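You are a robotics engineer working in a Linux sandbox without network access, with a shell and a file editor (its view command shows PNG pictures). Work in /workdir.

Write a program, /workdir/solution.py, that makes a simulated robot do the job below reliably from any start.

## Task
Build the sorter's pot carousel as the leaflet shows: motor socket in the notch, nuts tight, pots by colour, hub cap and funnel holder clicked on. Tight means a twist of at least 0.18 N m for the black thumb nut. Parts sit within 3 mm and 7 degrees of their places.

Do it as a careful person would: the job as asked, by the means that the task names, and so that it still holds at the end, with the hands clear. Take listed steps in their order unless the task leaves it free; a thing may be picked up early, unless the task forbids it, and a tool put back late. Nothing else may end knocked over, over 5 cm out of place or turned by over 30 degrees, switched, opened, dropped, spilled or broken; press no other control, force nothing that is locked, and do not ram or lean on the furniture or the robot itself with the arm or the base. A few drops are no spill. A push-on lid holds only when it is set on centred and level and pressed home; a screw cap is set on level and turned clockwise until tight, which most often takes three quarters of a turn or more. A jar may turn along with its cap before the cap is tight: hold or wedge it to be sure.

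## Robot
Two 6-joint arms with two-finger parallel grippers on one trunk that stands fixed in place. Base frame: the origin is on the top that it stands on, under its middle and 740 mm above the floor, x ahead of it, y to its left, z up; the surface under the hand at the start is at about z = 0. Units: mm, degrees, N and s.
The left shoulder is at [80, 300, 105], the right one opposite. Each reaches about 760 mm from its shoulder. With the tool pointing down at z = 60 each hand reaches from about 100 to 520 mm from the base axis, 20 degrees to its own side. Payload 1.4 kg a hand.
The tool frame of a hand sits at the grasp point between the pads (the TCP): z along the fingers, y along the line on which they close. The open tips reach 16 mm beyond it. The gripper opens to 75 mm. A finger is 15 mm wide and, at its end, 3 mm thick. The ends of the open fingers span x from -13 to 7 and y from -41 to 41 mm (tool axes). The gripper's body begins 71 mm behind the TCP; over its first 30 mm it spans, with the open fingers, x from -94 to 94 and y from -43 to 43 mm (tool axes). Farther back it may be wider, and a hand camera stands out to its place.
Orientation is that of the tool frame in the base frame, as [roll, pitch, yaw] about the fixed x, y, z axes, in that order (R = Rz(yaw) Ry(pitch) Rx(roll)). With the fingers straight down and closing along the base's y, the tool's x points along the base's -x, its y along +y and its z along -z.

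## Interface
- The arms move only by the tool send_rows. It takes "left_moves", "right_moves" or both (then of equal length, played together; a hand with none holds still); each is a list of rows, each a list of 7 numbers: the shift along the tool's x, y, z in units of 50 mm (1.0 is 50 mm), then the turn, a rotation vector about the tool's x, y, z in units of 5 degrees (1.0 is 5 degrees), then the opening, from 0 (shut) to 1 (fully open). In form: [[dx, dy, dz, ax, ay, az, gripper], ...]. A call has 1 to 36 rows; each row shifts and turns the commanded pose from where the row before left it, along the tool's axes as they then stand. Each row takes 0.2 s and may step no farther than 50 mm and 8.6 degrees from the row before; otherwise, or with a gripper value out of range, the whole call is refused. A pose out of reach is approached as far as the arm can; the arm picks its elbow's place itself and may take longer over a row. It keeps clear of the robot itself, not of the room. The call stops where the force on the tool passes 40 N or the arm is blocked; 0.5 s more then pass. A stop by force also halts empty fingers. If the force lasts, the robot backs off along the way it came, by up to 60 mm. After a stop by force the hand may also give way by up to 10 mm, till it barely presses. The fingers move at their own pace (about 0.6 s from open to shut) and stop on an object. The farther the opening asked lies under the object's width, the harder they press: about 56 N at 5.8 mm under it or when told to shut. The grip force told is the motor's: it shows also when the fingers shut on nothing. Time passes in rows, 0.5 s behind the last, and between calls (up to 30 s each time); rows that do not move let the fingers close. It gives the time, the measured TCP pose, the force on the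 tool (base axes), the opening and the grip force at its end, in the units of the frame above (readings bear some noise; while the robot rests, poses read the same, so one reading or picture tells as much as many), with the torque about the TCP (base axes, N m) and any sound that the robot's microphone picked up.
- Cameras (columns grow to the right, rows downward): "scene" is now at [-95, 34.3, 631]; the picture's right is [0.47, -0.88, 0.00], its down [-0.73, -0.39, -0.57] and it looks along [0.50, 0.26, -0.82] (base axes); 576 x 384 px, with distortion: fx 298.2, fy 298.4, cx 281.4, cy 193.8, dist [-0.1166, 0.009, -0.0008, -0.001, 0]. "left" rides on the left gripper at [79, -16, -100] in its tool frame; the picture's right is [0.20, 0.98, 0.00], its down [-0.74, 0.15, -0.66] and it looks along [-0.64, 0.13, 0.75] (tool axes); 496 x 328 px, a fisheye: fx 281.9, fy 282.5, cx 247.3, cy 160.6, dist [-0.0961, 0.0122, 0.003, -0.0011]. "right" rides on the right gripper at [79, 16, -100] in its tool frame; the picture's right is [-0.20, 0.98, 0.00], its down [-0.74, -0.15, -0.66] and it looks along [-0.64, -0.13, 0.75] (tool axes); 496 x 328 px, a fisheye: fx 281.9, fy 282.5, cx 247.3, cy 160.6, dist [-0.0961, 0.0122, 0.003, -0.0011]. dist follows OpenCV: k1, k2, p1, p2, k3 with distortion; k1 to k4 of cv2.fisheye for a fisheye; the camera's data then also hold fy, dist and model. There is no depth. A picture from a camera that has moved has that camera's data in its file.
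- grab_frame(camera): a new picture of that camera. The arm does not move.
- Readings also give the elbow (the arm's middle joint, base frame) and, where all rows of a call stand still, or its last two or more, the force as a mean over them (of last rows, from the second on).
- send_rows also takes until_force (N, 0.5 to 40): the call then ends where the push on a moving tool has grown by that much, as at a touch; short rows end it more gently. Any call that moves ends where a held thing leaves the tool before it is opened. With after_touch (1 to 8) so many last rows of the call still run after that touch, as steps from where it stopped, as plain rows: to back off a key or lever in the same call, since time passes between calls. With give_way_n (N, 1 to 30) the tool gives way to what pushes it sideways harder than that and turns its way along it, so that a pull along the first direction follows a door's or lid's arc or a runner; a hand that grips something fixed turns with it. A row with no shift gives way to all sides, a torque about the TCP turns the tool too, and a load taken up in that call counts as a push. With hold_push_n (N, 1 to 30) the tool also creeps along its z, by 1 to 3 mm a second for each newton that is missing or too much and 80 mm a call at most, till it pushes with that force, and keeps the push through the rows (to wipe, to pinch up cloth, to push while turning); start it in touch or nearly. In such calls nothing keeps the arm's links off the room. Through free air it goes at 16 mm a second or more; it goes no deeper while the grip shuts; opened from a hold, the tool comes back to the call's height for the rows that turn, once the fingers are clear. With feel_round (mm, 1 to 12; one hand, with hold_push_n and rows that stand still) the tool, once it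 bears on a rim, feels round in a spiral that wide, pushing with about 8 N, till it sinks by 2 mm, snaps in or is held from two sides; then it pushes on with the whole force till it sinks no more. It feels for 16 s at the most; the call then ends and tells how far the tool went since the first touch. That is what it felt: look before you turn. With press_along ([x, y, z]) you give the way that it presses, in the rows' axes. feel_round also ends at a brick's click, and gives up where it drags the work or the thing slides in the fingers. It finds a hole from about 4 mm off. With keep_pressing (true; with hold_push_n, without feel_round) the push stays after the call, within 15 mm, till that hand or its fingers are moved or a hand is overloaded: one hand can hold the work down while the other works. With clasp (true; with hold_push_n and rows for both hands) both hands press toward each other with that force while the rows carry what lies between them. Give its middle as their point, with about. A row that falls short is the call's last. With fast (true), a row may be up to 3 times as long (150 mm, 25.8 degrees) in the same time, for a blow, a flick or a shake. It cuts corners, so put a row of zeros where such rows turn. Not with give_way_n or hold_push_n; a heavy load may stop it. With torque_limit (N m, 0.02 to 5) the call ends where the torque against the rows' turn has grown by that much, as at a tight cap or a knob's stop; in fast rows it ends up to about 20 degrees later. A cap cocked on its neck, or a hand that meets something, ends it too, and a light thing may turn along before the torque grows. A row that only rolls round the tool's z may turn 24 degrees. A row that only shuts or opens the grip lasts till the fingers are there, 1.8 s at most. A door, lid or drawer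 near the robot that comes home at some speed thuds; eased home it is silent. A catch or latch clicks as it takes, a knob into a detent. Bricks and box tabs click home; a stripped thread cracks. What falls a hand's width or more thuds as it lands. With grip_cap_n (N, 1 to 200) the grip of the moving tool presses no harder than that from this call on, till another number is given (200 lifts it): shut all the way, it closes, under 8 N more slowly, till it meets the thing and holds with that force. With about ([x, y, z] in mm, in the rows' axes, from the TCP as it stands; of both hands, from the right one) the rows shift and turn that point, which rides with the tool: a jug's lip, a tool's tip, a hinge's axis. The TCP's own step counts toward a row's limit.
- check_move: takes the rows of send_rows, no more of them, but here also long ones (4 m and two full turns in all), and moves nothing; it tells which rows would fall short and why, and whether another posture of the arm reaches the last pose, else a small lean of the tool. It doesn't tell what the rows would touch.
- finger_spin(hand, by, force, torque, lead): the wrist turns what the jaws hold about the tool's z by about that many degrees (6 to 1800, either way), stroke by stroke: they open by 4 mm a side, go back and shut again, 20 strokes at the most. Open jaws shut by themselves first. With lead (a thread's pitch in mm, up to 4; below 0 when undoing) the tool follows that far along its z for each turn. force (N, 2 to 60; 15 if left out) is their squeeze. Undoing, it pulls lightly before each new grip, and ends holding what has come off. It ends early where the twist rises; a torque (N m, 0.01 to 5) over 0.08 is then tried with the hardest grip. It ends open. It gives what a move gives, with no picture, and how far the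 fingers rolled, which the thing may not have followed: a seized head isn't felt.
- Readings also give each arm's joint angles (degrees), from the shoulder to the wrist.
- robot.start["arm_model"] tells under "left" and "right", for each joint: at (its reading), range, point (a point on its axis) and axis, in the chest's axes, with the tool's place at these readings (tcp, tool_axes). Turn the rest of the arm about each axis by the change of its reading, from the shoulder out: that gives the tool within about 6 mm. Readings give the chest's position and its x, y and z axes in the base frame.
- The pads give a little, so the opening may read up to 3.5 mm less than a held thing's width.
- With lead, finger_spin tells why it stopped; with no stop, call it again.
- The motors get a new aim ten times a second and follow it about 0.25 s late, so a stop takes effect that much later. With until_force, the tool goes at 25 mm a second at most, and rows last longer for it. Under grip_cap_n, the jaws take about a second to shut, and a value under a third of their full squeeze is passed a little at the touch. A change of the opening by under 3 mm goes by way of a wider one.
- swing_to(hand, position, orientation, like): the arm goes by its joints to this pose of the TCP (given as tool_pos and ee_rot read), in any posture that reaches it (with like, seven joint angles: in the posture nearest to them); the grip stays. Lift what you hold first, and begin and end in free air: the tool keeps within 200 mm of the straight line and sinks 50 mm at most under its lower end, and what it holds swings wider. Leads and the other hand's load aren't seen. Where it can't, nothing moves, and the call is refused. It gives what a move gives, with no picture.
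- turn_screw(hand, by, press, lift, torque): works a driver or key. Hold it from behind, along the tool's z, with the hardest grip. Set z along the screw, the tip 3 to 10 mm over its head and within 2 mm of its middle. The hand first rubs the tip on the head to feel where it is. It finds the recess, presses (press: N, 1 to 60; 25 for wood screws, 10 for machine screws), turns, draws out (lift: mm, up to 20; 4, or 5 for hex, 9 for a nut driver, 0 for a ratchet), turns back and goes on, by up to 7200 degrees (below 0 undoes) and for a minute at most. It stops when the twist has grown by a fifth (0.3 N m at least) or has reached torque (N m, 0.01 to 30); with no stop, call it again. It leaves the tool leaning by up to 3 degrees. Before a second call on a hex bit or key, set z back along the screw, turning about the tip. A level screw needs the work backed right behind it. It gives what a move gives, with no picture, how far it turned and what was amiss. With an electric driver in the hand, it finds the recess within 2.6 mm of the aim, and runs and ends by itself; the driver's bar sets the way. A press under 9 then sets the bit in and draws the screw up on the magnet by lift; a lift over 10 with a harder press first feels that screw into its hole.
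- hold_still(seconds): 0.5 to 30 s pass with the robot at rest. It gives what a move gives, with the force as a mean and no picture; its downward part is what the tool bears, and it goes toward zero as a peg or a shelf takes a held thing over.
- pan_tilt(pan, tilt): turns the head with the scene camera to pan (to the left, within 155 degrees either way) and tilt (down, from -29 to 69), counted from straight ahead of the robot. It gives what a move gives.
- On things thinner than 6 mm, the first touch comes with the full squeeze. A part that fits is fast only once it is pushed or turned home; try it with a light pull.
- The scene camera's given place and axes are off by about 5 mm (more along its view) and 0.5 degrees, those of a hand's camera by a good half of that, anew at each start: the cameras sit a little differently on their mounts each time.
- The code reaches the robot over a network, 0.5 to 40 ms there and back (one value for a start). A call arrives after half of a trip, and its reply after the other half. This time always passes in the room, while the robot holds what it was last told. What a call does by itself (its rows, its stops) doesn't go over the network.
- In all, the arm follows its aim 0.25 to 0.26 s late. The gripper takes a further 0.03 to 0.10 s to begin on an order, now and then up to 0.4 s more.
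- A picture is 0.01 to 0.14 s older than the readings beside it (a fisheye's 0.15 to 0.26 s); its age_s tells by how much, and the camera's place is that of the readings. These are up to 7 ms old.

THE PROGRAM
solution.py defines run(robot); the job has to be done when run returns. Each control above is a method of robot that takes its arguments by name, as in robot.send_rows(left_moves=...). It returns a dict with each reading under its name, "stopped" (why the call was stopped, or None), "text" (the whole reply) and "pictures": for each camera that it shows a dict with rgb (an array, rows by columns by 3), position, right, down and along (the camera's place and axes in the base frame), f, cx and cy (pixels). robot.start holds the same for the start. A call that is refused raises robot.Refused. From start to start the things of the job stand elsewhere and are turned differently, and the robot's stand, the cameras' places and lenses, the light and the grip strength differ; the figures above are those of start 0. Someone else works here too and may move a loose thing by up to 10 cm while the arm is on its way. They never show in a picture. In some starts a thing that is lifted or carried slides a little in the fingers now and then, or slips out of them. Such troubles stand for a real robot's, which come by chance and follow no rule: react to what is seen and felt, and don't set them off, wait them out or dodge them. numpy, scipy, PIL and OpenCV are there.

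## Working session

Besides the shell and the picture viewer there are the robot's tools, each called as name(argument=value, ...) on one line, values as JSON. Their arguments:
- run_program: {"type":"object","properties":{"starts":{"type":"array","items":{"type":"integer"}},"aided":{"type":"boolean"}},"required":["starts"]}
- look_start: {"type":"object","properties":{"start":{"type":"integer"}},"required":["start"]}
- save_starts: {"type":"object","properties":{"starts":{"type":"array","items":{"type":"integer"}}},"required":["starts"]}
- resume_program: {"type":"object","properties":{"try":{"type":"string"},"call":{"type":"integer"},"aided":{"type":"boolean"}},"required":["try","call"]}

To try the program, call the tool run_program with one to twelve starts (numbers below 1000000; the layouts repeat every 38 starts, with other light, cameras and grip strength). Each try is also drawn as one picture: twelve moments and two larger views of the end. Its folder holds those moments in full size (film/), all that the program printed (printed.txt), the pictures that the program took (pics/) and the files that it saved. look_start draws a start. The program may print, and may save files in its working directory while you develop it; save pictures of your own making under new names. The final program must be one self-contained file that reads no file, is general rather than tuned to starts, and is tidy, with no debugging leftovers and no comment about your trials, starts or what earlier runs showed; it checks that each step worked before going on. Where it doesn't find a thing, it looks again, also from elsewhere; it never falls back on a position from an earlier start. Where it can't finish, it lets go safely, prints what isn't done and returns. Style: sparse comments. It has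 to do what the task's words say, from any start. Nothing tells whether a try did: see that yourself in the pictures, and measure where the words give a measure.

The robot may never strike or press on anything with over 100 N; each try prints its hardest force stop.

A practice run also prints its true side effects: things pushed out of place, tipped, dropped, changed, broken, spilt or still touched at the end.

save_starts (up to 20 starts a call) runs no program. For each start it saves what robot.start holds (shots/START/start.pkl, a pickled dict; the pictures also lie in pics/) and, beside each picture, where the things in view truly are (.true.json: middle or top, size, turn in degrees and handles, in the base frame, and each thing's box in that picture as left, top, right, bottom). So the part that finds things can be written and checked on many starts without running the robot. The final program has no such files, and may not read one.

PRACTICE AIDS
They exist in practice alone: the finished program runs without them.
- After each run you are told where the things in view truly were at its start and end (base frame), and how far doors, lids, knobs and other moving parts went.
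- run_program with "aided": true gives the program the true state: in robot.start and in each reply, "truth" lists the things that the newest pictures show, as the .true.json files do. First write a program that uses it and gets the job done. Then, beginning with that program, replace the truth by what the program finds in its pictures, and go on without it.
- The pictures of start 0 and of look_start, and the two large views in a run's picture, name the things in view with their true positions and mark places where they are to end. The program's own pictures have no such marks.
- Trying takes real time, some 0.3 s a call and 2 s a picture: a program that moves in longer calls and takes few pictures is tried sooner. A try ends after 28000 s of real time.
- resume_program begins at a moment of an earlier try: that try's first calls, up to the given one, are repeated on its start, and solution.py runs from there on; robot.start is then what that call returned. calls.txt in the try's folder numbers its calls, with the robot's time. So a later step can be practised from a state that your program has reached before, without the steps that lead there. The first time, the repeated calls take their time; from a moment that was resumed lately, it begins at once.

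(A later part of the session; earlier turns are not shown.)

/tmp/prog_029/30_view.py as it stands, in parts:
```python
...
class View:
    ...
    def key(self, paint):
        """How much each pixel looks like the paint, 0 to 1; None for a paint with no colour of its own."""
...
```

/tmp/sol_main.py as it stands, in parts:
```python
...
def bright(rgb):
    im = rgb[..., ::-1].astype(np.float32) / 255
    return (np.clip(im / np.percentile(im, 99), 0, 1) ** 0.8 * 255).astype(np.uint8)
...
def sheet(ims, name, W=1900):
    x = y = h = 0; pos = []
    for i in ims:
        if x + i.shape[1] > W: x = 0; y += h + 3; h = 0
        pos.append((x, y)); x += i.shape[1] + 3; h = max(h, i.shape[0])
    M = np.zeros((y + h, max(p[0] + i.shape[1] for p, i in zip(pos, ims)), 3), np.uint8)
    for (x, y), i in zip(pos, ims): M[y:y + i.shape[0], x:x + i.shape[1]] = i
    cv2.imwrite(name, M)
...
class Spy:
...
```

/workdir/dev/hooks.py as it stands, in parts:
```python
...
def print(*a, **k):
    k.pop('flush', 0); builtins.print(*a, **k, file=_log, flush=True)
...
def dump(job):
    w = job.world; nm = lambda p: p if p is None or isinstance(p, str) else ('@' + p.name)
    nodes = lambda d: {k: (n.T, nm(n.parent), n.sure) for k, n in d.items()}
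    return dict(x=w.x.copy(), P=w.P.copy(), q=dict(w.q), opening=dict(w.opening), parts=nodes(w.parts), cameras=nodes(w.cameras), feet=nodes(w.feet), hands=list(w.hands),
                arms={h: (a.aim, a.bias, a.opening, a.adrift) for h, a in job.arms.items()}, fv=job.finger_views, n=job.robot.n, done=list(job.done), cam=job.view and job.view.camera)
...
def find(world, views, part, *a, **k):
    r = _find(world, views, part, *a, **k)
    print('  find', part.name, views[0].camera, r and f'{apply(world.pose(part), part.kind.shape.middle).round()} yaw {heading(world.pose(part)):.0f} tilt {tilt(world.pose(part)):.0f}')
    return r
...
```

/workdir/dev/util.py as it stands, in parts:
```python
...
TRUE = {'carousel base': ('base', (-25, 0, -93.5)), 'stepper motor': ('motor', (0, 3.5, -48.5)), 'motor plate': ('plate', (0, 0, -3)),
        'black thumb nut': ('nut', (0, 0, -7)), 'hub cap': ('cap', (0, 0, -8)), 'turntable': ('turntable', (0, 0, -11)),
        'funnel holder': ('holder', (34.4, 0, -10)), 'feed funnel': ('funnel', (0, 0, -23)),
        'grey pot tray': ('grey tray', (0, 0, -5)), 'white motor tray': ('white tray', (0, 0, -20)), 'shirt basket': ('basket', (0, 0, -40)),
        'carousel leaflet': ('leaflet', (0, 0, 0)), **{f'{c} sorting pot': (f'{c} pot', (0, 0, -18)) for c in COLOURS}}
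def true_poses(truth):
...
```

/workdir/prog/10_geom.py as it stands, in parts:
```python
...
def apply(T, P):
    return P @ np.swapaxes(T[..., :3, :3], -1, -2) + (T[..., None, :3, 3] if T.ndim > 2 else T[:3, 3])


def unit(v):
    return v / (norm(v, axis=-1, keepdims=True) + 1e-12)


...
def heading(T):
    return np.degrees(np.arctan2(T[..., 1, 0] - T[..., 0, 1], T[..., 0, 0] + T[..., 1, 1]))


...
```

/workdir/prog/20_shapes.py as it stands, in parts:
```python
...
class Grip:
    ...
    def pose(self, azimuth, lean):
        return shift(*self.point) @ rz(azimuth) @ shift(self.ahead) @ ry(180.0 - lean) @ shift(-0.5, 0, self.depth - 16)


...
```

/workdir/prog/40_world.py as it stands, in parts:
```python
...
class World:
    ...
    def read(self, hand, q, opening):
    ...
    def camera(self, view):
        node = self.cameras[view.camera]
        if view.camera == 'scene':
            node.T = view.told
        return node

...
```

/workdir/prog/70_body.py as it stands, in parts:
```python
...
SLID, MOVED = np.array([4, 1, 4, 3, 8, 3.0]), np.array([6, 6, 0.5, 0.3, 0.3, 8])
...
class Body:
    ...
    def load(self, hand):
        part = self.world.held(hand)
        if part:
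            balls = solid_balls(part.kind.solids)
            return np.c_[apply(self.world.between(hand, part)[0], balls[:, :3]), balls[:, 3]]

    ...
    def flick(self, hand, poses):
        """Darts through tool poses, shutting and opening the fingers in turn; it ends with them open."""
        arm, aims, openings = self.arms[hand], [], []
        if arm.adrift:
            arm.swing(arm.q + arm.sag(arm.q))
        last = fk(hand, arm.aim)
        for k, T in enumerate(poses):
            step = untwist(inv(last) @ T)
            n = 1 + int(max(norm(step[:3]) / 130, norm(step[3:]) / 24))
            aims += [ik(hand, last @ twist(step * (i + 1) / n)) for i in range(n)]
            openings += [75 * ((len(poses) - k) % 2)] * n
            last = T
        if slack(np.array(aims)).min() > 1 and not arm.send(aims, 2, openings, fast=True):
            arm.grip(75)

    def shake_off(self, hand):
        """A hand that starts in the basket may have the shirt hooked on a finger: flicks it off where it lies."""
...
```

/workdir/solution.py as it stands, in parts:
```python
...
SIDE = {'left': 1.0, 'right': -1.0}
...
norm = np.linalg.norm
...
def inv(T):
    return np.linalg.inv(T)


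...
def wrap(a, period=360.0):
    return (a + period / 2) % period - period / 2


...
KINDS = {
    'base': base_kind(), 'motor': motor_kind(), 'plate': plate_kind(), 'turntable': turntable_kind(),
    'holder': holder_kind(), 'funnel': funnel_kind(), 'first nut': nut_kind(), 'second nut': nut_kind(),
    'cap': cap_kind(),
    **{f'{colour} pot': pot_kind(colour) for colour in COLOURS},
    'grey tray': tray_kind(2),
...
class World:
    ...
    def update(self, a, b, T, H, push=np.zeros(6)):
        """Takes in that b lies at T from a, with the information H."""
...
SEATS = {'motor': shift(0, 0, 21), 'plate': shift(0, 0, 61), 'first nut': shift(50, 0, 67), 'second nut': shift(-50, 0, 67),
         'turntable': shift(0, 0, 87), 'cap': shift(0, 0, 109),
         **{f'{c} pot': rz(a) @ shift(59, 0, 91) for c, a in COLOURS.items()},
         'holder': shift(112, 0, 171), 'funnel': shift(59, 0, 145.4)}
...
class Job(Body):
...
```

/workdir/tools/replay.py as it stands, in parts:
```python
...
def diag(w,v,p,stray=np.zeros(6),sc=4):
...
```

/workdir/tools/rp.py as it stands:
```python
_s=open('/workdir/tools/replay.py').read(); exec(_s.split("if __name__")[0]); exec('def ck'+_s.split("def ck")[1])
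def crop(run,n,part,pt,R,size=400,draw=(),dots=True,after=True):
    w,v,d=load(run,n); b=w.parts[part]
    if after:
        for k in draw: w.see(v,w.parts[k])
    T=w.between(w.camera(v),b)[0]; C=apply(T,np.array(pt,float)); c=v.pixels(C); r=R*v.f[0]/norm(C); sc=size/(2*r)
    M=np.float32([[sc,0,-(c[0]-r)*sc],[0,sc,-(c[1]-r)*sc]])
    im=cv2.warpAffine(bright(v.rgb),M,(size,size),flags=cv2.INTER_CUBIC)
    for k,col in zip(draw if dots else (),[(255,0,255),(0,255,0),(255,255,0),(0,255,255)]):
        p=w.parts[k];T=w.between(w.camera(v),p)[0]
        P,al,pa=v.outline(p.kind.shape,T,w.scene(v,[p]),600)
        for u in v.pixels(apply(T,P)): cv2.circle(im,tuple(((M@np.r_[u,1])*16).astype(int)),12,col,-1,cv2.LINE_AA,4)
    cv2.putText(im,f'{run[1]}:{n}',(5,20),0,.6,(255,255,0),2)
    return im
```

```bash
cd /workdir; export OMP_NUM_THREADS=1; cat > /tmp/t.py <<'E'
exec(open('/workdir/tools/rp.py').read())
ims=[]
for n in (225,229):
    w,v,d=load((29,85),n); p=w.parts['second nut']
    ok=find(w,[v],p,apply(w.pose(p),p.kind.shape.middle),least=.8); T=w.pose(p); print(ok,apply(T,np.array([0,0,7.])).round(1),T[:3,2].round(2))
    ims.append(diag(w,v,p,MOVED*.5,4)); ims.append(bright(v.rgb)); ims.append(np.dstack([(v.key('black')*255).astype(np.uint8)]*3))
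sheet(ims,'view/a.png',1500)
E
python3 /tmp/t.py; sed -n '/CK .* second nut/,$p' runs/029_start85/log.txt | head -20 | cut -c1-140
```

```text
True [40.4 -4.4  7. ] [0. 0. 1.]
second nut score 0.53 surprise 0.1 n 25 [ 2.56 -0.98 -0.05 -0.01 -0.01  0.07] {'black/black': (7, 0.13), 'none/black': (12, 0.88), 'black/dark': (5, 0.0)}
True [198.7 -50.2   8.6] [-0.28  0.    0.96]
second nut score 0.59 surprise 1.2 n 123 [  1.98  -0.41  -0.75   2.43 -10.35   5.79] {'black/black': (33, 0.58), 'none/black': (62, 0.52), 'black/plain': (27, 0.74)}
CK 225 second nut  t=507 cpu=85 real=958
[225] TROUBLE no grasp brings the second nut to its place
[225] TROUBLE no grasp brings the second nut to its place
  look 229 r SECOND 0.51
  find second nut right [201. -51.   5.] yaw 1 tilt 22
[229] TROUBLE no grasp brings the second nut to its place
[229] TROUBLE no grasp brings the second nut to its place
[229] TROUBLE no grasp brings the second nut to its place
Stopped: the second nut could not be mounted (no grasp brings the second nut to its place).
Not done: second nut, turntable, cap, blue pot, green pot, yellow pot, red pot, holder, funnel.
```

View /workdir/view/a.png

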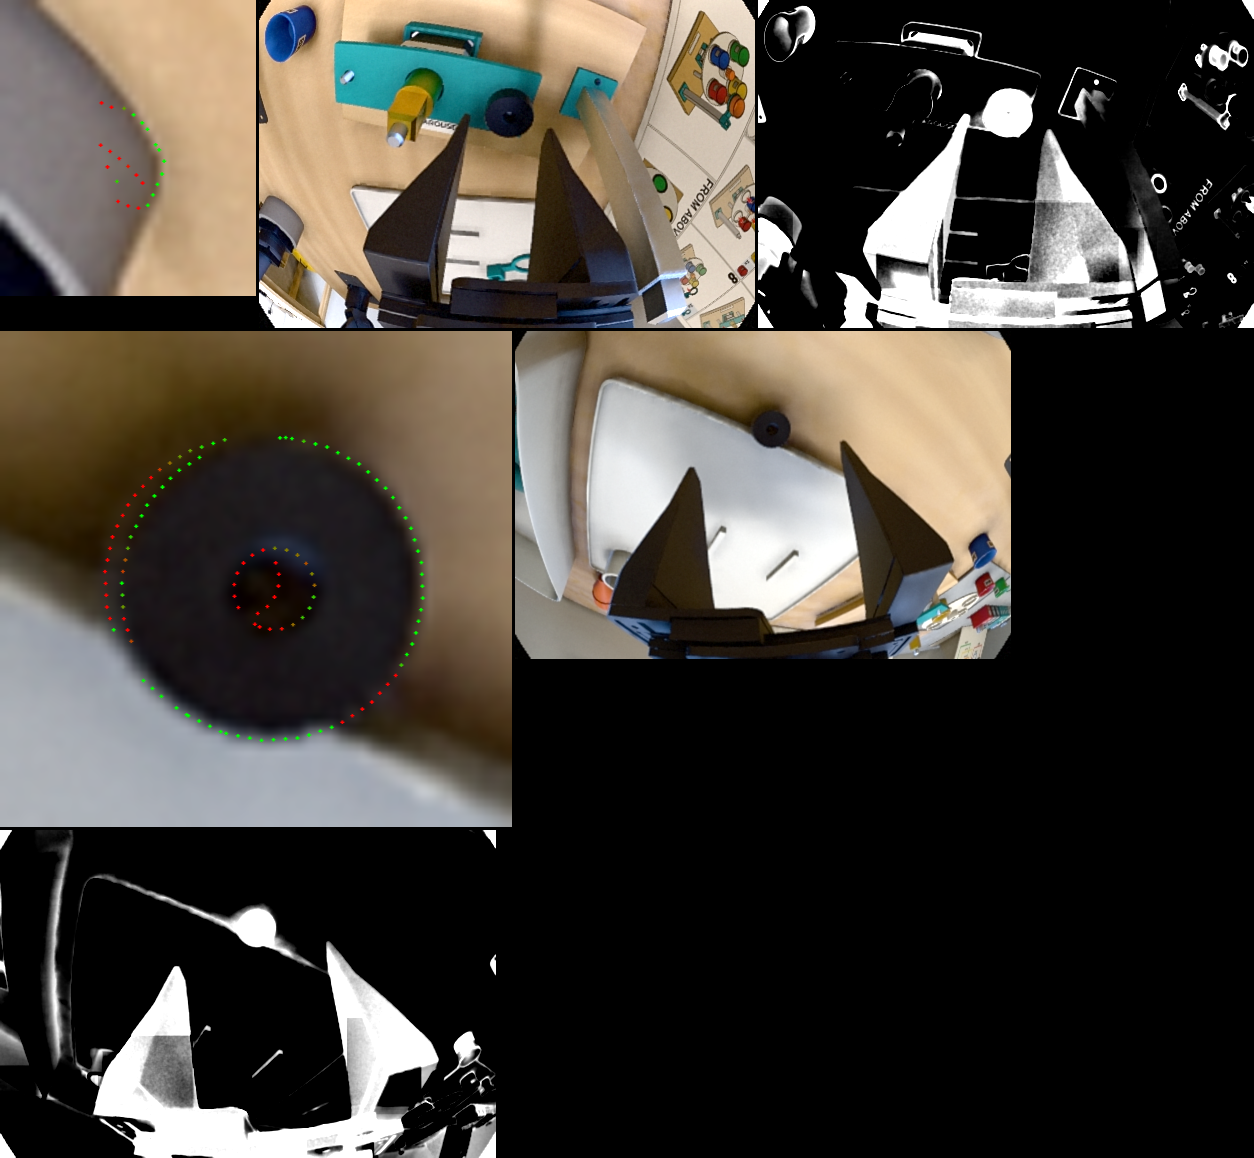

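```bash
cd /workdir; export OMP_NUM_THREADS=1; cat > /tmp/t.py <<'E'
exec(open('/workdir/tools/rp.py').read())
import json
w,v,d=load((29,85),229); p=w.parts['second nut']
eye=w.pose(w.camera(v))[:3,3]; print('eye dir',unit(eye-(201,-51,9)).round(2), 'tray',w.pose(w.parts['white tray'])[:3,3].round(),heading(w.pose(w.parts['white tray'])))
for n in (9,3,14,17,18,20,36,24):
    for f in glob.glob(f'shots/{n}/pics/*scene*.true.json')[:1]:
        j=json.load(open(f)); j=j if isinstance(j,list) else j.get('things',j)
        for t in j:
            if 'nut' in t['name']: print(n,{k:t[k] for k in t if k not in('name','box')})
E
python3 /tmp/t.py | cut -c1-330; grep -n "def true_poses" -A22 dev/util.py
```

```text
eye dir [-0.41 -0.26  0.88] tray [349. -33.   0.] -0.06375821324915766
9 {'centre': [201.0, -51.0, 9.0], 'size': [26.0, 26.0, 14.0], 'yaw': -23.0, 'tilt': 26, 'foot_top_z': [-4.0, 23.0]}
9 {'centre': [111.0, -187.0, 7.0], 'size': [26.0, 26.0, 14.0], 'yaw': -55.0, 'tilt': 0, 'foot_top_z': [0.0, 14.0]}
3 {'centre': [256.0, -304.0, 11.0], 'size': [26.0, 26.0, 14.0], 'yaw': -111.0, 'tilt': 0, 'foot_top_z': [4.0, 18.0]}
3 {'centre': [224.0, -427.0, 12.0], 'size': [26.0, 26.0, 14.0], 'yaw': -169.0, 'tilt': 7, 'foot_top_z': [3.0, 20.0]}
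14 {'centre': [225.0, -143.0, 12.0], 'size': [26.0, 26.0, 14.0], 'yaw': 24.0, 'tilt': 8, 'foot_top_z': [3.0, 21.0]}
14 {'centre': [308.0, -235.0, 11.0], 'size': [26.0, 26.0, 14.0], 'yaw': -171.0, 'tilt': 0, 'foot_top_z': [4.0, 18.0]}
17 {'centre': [222.0, -170.0, 12.0], 'size': [26.0, 26.0, 14.0], 'yaw': 94.0, 'tilt': 7, 'foot_top_z': [3.0, 21.0]}
17 {'centre': [130.0, -91.0, 7.0], 'size': [26.0, 26.0, 14.0], 'yaw': 173.0, 'tilt': 0, 'foot_top_z': [0.0, 14.0]}
18 {'centre': [273.0, -323.0, 11.0], 'size': [26.0, 26.0, 14.0], 'yaw': 16.0, 'tilt': 0, 'foot_top_z': [4.0, 18.0]}
18 {'centre': [313.0, -467.0, 12.0], 'size': [26.0, 26.0, 14.0], 'yaw': 39.0, 'tilt': 8, 'foot_top_z': [2.0, 21.0]}
20 {'centre': [235.0, -321.0, 11.0], 'size': [26.0, 26.0, 14.0], 'yaw': -6.0, 'tilt': 0, 'foot_top_z': [4.0, 18.0]}
20 {'centre': [265.0, -466.0, 12.0], 'size': [26.0, 26.0, 14.0], 'yaw': -26.0, 'tilt': 8, 'foot_top_z': [3.0, 21.0]}
36 {'centre': [274.0, 19.0, 11.0], 'size': [26.0, 26.0, 14.0], 'yaw': -17.0, 'tilt': 0, 'foot_top_z': [4.0, 18.0]}
36 {'centre': [243.0, -65.0, 12.0], 'size': [26.0, 26.0, 14.0], 'yaw': -58.0, 'tilt': 7, 'foot_top_z': [3.0, 21.0]}
24 {'centre': [181.0, -31.0, 7.0], 'size': [26.0, 26.0, 14.0], 'yaw': 114.0, 'tilt': 0, 'foot_top_z': [0.0, 14.0]}
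24 {'centre': [211.0, -182.0, 13.0], 'size': [26.0, 26.0, 14.0], 'yaw': 90.0, 'tilt': 0, 'foot_top_z': [6.0, 20.0]}
10:def true_poses(truth):
11-    out = {}
12-    for t in truth or []:
13-        if t['name'] not in TRUE: continue
14-        n, off = TRUE[t['name']]
15-        if n == 'nut': n = 'second nut' if 'first nut' in out else 'first nut'
16-        T = shift(*t['centre']) @ rz(t['yaw'] + (90 if 'tray' in n else 0)) @ shift(*off)
17-        if n == 'leaflet': T = shift(t['centre'][0] - 96, t['centre'][1], 0) @ rz(t['yaw'] + 90) @ ry(27)
18-        if n == 'funnel' and t.get('tilt', 0) > 3: T = shift(*t['centre']) @ rz(t['yaw']) @ ry(t['tilt']) @ shift(*off)
19-        out[n] = T
20-    return out
21-def bright(rgb):
22-    im = rgb[..., ::-1].astype(np.float32) / 255
23-    return (np.clip(im / np.percentile(im, 99), 0, 1) ** 0.8 * 255).astype(np.uint8)
24-def overlay(w, v, sc=2, label='', parts=None):
25-    im = cv2.resize(bright(v.rgb), None, fx=sc, fy=sc, interpolation=cv2.INTER_CUBIC)
26-    for p in parts or w.known():
27-        T = w.between(w.camera(v), p)[0]
28-        P, a, pa = v.outline(p.kind.shape, T, w.scene(v, [p]), most=int(np.clip(900 * p.kind.shape.radius / norm(T[:3, 3]), 25, 300)))
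29-        for u in v.pixels(apply(T, P)):
30-            cv2.circle(im, (int((u[0] + .5) * sc * 16 - 8), int((u[1] + .5) * sc * 16 - 8)), 10, (255, 0, 255), -1, cv2.LINE_AA, 4)
31-    cv2.putText(im, label, (3, 14), 0, .5, (0, 0, 0), 3); cv2.putText(im, label, (3, 14), 0, .5, (0, 255, 255))
32-    return im
```

```bash
cd /workdir; tools/fakeall 1
```

```text
0 12 740s cpu 13 l38; l142; hol:L+
1 12 741s cpu 12 l38; l142
2 12 722s cpu 10 l38; l142
3 12 731s cpu 9 r45; r105; 
4 12 758s cpu 11 l38; l75; hol:R+; graze -4 8 row 0/5 holder back_off<set_down<advance<mount
5 12 731s cpu 9 l38; l142
6 12 772s cpu 11 l38; l142; hol:L+
7 12 723s cpu 17 l38; sec:R+; l135; 
8 12 834s cpu 14 l38; sec:R+; l90; hol:R+; fun:R+
9 12 832s cpu 23 l38; sec:R+; l142; hol:R+; fun:R+
10 12 748s cpu 12 l38; sec:R+; l142
11 12 712s cpu 18 l38; l142; 
12 12 770s cpu 16 l38; l142; hol:R+; graze -4 8 row 0/5 holder back_off<set_down<advance<mount
13 12 741s cpu 14 graze 4 -2 row 2/13 first nut settle<travel<approach<pick; l38; l142; hol:R+; graze -4 8 row 0/5 holder back_off<set_down<advance<mount
14 12 835s cpu 28 pla:R+; graze -6 10 row 0/5 plate back_off<set_down<advance<mount; l38; sec:R+; l142; hol:R+
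15 12 732s cpu 12 l38; l142
16 0 2s cpu 0 CRASH ft').distance(at[None, None], (Room(w, 'left').solids[:, 5] > 2.1))[0, 0] > 42 and floor_at(w, at)[1] > 28: w.put(p, shift(*at[:2], floor_at(w, at)[0]), np.ones(6) * .01)
                                                                                                     ^^^^^^^^^^^^^^^^^^^^^^^
ValueError: The truth value of an array with more than one element is ambiguous. Use a.any() or a.all()
17 12 784s cpu 14 l38; l120; hol:R+; 
18 12 704s cpu 11 r38; r142; 
19 12 725s cpu 11 l38; l142
20 12 738s cpu 13 r38; r105; 
21 12 796s cpu 23 pla:R+; graze -6 10 row 0/5 plate back_off<set_down<advance<mount; l38; sec:R+; l142; 
22 12 785s cpu 17 pla:R+; graze -6 10 row 0/5 plate back_off<set_down<advance<mount; r45; r142; hol:R+; 
23 12 750s cpu 9 l38; l142
24 12 861s cpu 34 pla:R+; graze -4 11 row 0/5 plate back_off<set_down<advance<mount; l38; l142; hol:R+; fun:R+
25 12 773s cpu 13 l38; l142; hol:L+; graze -5 8 row 0/5 holder back_off<set_down<advance<mount
26 12 749s cpu 20 l38; r142; hol:R+; 
27 12 781s cpu 25 pla:R+; graze -6 10 row 0/5 plate back_off<set_down<advance<mount; l38; sec:R+; l142; 
28 0 2s cpu 0 CRASH ft').distance(at[None, None], (Room(w, 'left').solids[:, 5] > 2.1))[0, 0] > 42 and floor_at(w, at)[1] > 28: w.put(p, shift(*at[:2], floor_at(w, at)[0]), np.ones(6) * .01)
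                                                                                                     ^^^^^^^^^^^^^^^^^^^^^^^
ValueError: The truth value of an array with more than one element is ambiguous. Use a.any() or a.all()
29 12 808s cpu 30 pla:R+; graze -6 10 row 0/5 plate back_off<set_down<advance<mount; l38; l142; hol:R+; 
30 12 826s cpu 45 l38; l142; hol:L+; graze -5 8 row 0/5 holder back_off<set_down<advance<mount; fun:L+
31 0 2s cpu 0 CRASH ft').distance(at[None, None], (Room(w, 'left').solids[:, 5] > 2.1))[0, 0] > 42 and floor_at(w, at)[1] > 28: w.put(p, shift(*at[:2], floor_at(w, at)[0]), np.ones(6) * .01)
                                                                                                     ^^^^^^^^^^^^^^^^^^^^^^^
ValueError: The truth value of an array with more than one element is ambiguous. Use a.any() or a.all()
32 0 2s cpu 0 CRASH ft').distance(at[None, None], (Room(w, 'left').solids[:, 5] > 2.1))[0, 0] > 42 and floor_at(w, at)[1] > 28: w.put(p, shift(*at[:2], floor_at(w, at)[0]), np.ones(6) * .01)
                                                                                                     ^^^^^^^^^^^^^^^^^^^^^^^
ValueError: The truth value of an array with more than one element is ambiguous. Use a.any() or a.all()
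33 12 713s cpu 11 l38; l98
34 12 761s cpu 14 l38; l142; hol:L+; graze -4 8 row 0/5 holder back_off<set_down<advance<mount
35 12 709s cpu 13 r38; l142; 
36 12 746s cpu 31 l38; l142; hol:L+; graze -5 8 row 0/5 holder back_off<set_down<advance<mount
37 12 838s cpu 27 pla:R+; graze -6 10 row 0/5 plate back_off<set_down<advance<mount; l38; sec:R+; l142; hol:R+; 
```

```bash
cd /workdir; export OMP_NUM_THREADS=1 OPENBLAS_NUM_THREADS=1; sed -i 's/floor_at(w, at)\[1\] > 28/norm(floor_at(w, at)[1]) > 28/' tools/fake.py; sed -n 1,9p dev/util.py; cat > dev/full.py <<'E'
_run = run
def final(spy):
    spy.t = 0; spy.r.pan_tilt(pan=25, tilt=52); raw = spy.r.grab_frame(camera='scene').get('truth')
    if not raw: return
    pickle.dump(raw, open('final.pkl', 'wb')); T = true_poses(raw); B = T.get('base'); out = []
    for t in raw:
        if t['name'] in TRUE and B is not None:
            n, off = TRUE[t['name']]; c = apply(inv(B), np.array(t['centre'], float))
            if n == 'nut': n = 'first nut' if c[0] > 0 else 'second nut'
            if n in SEATS:
                e = c - apply(SEATS[n], -np.array(off, float)); k = KINDS[n].turns
                out.append(f"{n[:4]} {e.round().astype(int).tolist()} t{t.get('tilt')}" + (f" y{wrap(heading(inv(B) @ T[n]), 360 / k):.0f}" if k else ''))
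    print('FINAL', '; '.join(out).replace(', ', ','))
def run(robot):
    spy = Spy(robot)
    try: _run(spy); final(spy)
    except Exception: print(traceback.format_exc())
E
python3 tools/fake.py 16,28,31,32 1; ./mk hooks full; cat > /tmp/dry.py <<'E'
import sys,os,pickle,numpy as np
os.chdir('/tmp'); ns={}
exec(open('/workdir/solution.py').read(),ns)
globals().update({k:v for k,v in ns.items() if k!='print' and not k.startswith('__')})
class R:
    class Refused(Exception): pass
    def __init__(s,n):
        s.start=pickle.load(open(f'/workdir/shots/{n}/start.pkl','rb')); s.t=0; s.k=0
    def send_rows(s,right_moves,**o):
        a=np.array(right_moves); assert len(a)<=36 and (np.linalg.norm(a[:,:3],axis=1)<=3).all() and (np.linalg.norm(a[:,3:6],axis=1)<=25.8/5).all()
        s.t+=.2*len(a)+.5; s.k+=1
        if s.k<6: print(len(a),''.join(str(int(x)) for x in a[:,6]),np.linalg.norm(a[:,3:6],axis=1).max().round(1)*5)
        return {**s.start,'stopped':None,'text':'','time':s.t}
    def swing_to(s,**k): return {**s.start,'stopped':None,'text':'','time':s.t}
    def grab_frame(s,camera): return {**s.start}
for n in map(int,sys.argv[1:]):
    r=R(n); job=Job(Spy(r))
    for h in SIDE: job.shake_off(h)
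    print(n,r.t,r.k,job.world.hands)
E
python3 /tmp/dry.py 0 9 3
```

```text
import pickle, time, os, sys
np.set_printoptions(precision=2, suppress=True, linewidth=170)
TRUE = {'carousel base': ('base', (-25, 0, -93.5)), 'stepper motor': ('motor', (0, 3.5, -48.5)), 'motor plate': ('plate', (0, 0, -3)),
        'black thumb nut': ('nut', (0, 0, -7)), 'hub cap': ('cap', (0, 0, -8)), 'turntable': ('turntable', (0, 0, -11)),
        'funnel holder': ('holder', (34.4, 0, -10)), 'feed funnel': ('funnel', (0, 0, -23)),
        'grey pot tray': ('grey tray', (0, 0, -5)), 'white motor tray': ('white tray', (0, 0, -20)), 'shirt basket': ('basket', (0, 0, -40)),
        'carousel leaflet': ('leaflet', (0, 0, 0)), **{f'{c} sorting pot': (f'{c} pot', (0, 0, -18)) for c in COLOURS}}
16 12 731s cpu 12 mot:R; pla:R; fir:R; r38; sec:R; r112; cap:R; blu:R; red:R; hol:R; fun:R
28 12 703s cpu 12 l38; l142
31 12 722s cpu 12 l38; l142
32 12 726s cpu 12 l38; l75
2395 solution.py
4 1111 13.5
23 11100000111110000011111 22.0
21 110000111110000011111 23.5
22 1110000011111000011111 23.0
21 111000011110000011111 24.0
0 43.099999999999994 9 ['left']
4 1111 13.5
22 1110000111110000011111 24.0
21 110000111110000011111 23.5
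22 1110000011111000011111 23.0
21 111000011110000011111 24.0
9 49.2 10 ['left']
3 0 0 ['left', 'right']
```

```bash
cd /workdir; export OMP_NUM_THREADS=1 OPENBLAS_NUM_THREADS=1; sed 's/        if slack(np.array(aims)).min() > 1 and/        builtins.print(len(poses), np.min(aims,0).round(), np.max(aims,0).round())\n&/' solution.py > /tmp/sol2.py; sed 's#/workdir/solution.py#/tmp/sol2.py#' /tmp/dry.py > /tmp/dry2.py; python3 /tmp/dry2.py 0 | head -24
```

```text
1 [ 2. -5. 85. 68. 90.  2.] [ 4. 10. 92. 74. 91.  3.]
4 1111 13.5
5 [  -7.  -50.   85.   -5.   75. -171.] [ 44.  21. 162.  82. 159. 178.]
5 [ -21.  -49.   82.    8.   48. -153.] [ 37.  10. 160.  76. 135. 179.]
5 [ -26.  -51.   82.  -29.   32. -166.] [ 41.   8. 174.  78. 144. 171.]
5 [ -22.  -46.   91.   20.   48. -155.] [ 36.  -4. 148.  68. 129. 177.]
5 [ -25.  -51.   87.  -12.   32. -179.] [ 42.   6. 168.  73. 146. 174.]
5 [ -8. -29.  90.  34.  52. -61.] [ 24.   0. 124.  77. 131.  66.]
23 11100000111110000011111 22.0
5 [ -19.  -48.   80.    6.   54. -150.] [ 39.  10. 160.  77. 140. 178.]
5 [ -17.  -49.   67.    2.   59. -175.] [ 42.  16. 157.  90. 147. 158.]
5 [ -12.  -47.   55.   10.   70. -159.] [ 42.  35. 156. 107. 150. 169.]
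5 [ -6. -27.  92.  40.  59. -51.] [ 15.  -3. 120.  80. 114.  68.]
21 110000111110000011111 23.5
5 [ -23.  -51.   63.    8.   34. -162.] [ 36.  19. 159.  96. 131. 170.]
5 [-27. -11.  49.  68.  32. -54.] [ 31.  30. 116. 107. 123.  76.]
5 [ -19.  -51.   73.  -10.   48. -172.] [ 42.  15. 165.  85. 150. 179.]
5 [ -14.  -53.   83.   -6.   60. -172.] [ 41.   8. 163.  76. 149. 161.]
5 [-17. -21.  70.  58.  58. -42.] [ 27.  12. 119.  89. 121.  83.]
5 [-17. -39.  92.  16.  36. -68.] [ 32.  -5. 137.  68. 147.  57.]
22 1110000011111000011111 23.0
5 [ -7. -36.  84.  14.  52. -69.] [ 28.   2. 141.  75. 139.  70.]
21 111000011110000011111 24.0
5 [ -24.  -50.   82.   -8.   39. -165.] [ 42.  14. 164.  80. 148. 170.]
```

```bash
cd /workdir && ls && wc -l prog/*.py && cat mk
```

```text
dev
go
mk
pics
prog
runs
shots
solution.py
src
start0
tools
view
   181 prog/10_geom.py
   239 prog/20_shapes.py
   225 prog/30_view.py
   220 prog/40_world.py
   271 prog/45_find.py
   296 prog/50_plan.py
   112 prog/60_arm.py
   253 prog/70_body.py
   456 prog/80_job.py
  2253 total
#!/bin/bash
# ./mk  -> final ; ./mk NAME -> with dev hooks and dev/NAME.py
cd /workdir
if [ -z "$1" ]; then cat prog/*.py | grep -vE "^ *self\.(trace|mark)\(" > solution.py; else (cat prog/*.py dev/util.py; for n in "$@"; do echo; cat dev/$n.py; done) > solution.py; fi
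python3 -c "import ast;ast.parse(open('solution.py').read())" && wc -l solution.py
```

```bash
cd /workdir && cat prog/60_arm.py
```

```text
# ---------------------------------------------------------------- moving a soft arm

STIFFNESS = np.radians([80, 80, 80, 10, 10, 10])
FRICTION = np.array([0.3, 0.5, 0.6, 0.5, 0.35, 0.5])
ROCKING = (2.0, 2.0, -1.7, -1.7, 1.3, 1.3, -1.0, -1.0, 0.7, 0)


def take_readings(world, reply):
    for hand in SIDE:
        q = np.delete(reply[f'{hand}_joint angles'], 2)
        p = fk(hand, q)[:3, 3]
        J = jacobian(hand, q, p)[:3]
        finer = J.T @ np.linalg.solve(J @ J.T + 2 * np.eye(3), reply[f'{hand}_tool_pos'] - p)
        world.read(hand, q + finer, reply[f'{hand}_opening'])


class Arm:
    """Keeps track of the commanded joint angles (aim), and of how far they have to lead the read ones (sag)."""

    def __init__(self, robot, world, hand):
        self.robot, self.world, self.hand = robot, world, hand
        self.aim, self.bias, self.opening, self.adrift = self.q, np.zeros(6), 75.0, True
        self.reply = robot.start

    @property
    def q(self):
        return self.world.q[self.hand]

    def sag(self, q):
        part = self.world.held(self.hand)
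        return self.bias - (gravity(self.hand, q, part.kind.mass if part else 0) - gravity(self.hand, q, 0)) / STIFFNESS

    def note(self, reply):
        self.reply = reply
        for sound in re.findall('snap|click|pop', ' '.join(re.findall('heard.*', reply['text']))):
            self.world.sound = 'pop' if sound == 'pop' else 'snap'
        if 'would meet' in reply['text']:
            self.world.berth = min(self.world.berth + 8, 24)
        take_readings(self.world, reply)

    def send(self, aims, rest=0, openings=(), **options):
        """One row to each aim, or more where the step is long. Tells whether all rows ran."""
        rows, last, most = [], self.aim, 3.05 if options.get('fast') else 1
        for k, aim in enumerate(np.clip([*aims, *[aims[-1] if len(aims) else last] * rest], LOW + 0.3, HIGH - 0.3)):
            self.opening = openings[k] if k < len(openings) else self.opening
            step = untwist(inv(fk(self.hand, last)) @ fk(self.hand, aim))
            poses = fk(self.hand, np.linspace(last, aim, 2 + int(max(norm(step[:3]) / 46, norm(step[3:]) / 8) / most)))
            rows += [[*(untwist(D) / (50, 50, 50, 5, 5, 5)).tolist(), self.opening / 75] for D in inv(poses[:-1]) @ poses[1:]]
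            last = aim
        for k in range(0, len(rows), 36):
            self.note(self.robot.send_rows(**{f'{self.hand}_moves': rows[k:k + 36]}, **options))
            through = not self.reply['stopped'] and 'short' not in self.reply['text']
            if not through:
                last, self.adrift = self.q + self.sag(self.q), True
                break
        self.aim, part = last, self.world.held(self.hand)
        if part and self.world.opening[self.hand] < 12:
            self.world.attach(part, None)
            raise Lost(part)
        return through

    def glide(self, waypoints, pace=1.0):
        """Aims that take the joints through the waypoints, with a lead for sag and friction."""
        aims, last = [], self.q
        for q in waypoints:
            poses = fk(self.hand, np.linspace(last, q, 9))
            steps = np.array([untwist(D) for D in inv(poses[:-1]) @ poses[1:]])
            n = 1 + int(8 * max(norm(steps[:, :3], axis=1).max() / 30, norm(steps[:, 3:], axis=1).max() / 5.3) / pace)
            t, lead = np.linspace(0, 1, n + 1)[1:, None], 0.8 * FRICTION * np.clip((q - last) / 0.4, -1, 1)
            aims += [p + self.sag(p) + lead for p in last + (q - last) * (t - 0.07 * np.sin(2 * np.pi * t))]
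            last = q
        return aims

    def miss(self, q):
        """The TCP's shift from where it is at these readings."""
        return fk(self.hand, self.q)[:3, 3] - fk(self.hand, q)[:3, 3]

    def settle(self, way, pace=1.0, tolerance=1.5, tries=3):
        """Goes along the waypoints, then rocks the joints ever less so that friction leaves them at the last one."""
        aims, q = self.glide(way, pace), way[-1]
        for _ in range(tries):
            aims += [q + self.sag(q) + k * FRICTION * (1, 1, -1, 1, -1, 1) for k in ROCKING]
            if not self.send(aims, rest=1):
                return False
            aims, lag = [], np.clip(q - self.q, -1, 1)
            self.bias = np.clip(self.bias + lag * np.where(np.abs(lag) > 0.3, 0.8, 0.4), -2, 2)
            if norm(self.miss(q) * (1, 1, 0.5)) < tolerance:
                break
        return True

    def pushing(self, q, point, force, torque=(0, 0, 0)):
        """The aim that makes a point of the tool bear on something with this force and torque at the readings q."""
        J = jacobian(self.hand, q, point)
        return q + self.sag(q) + (np.degrees(J[:3]).T @ force / 1000 + J[3:].T @ torque) / STIFFNESS

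    def grip(self, opening):
        self.opening = opening
        return self.send([], rest=2)

    def swing(self, aim):
        """Sets the aim outright, which makes it known again."""
        T = fk(self.hand, aim)
        try:
            self.note(self.robot.swing_to(hand=self.hand, position=T[:3, 3].tolist(), like=np.insert(aim, 2, 0).tolist(),
                                          orientation=Rotation.from_matrix(T[:3, :3]).as_euler('xyz', degrees=True).tolist()))
        except self.robot.Refused:
            return False
        self.adrift = bool(self.reply['stopped'])
        self.aim = self.q + self.sag(self.q) if self.adrift else aim
        return not self.adrift
```

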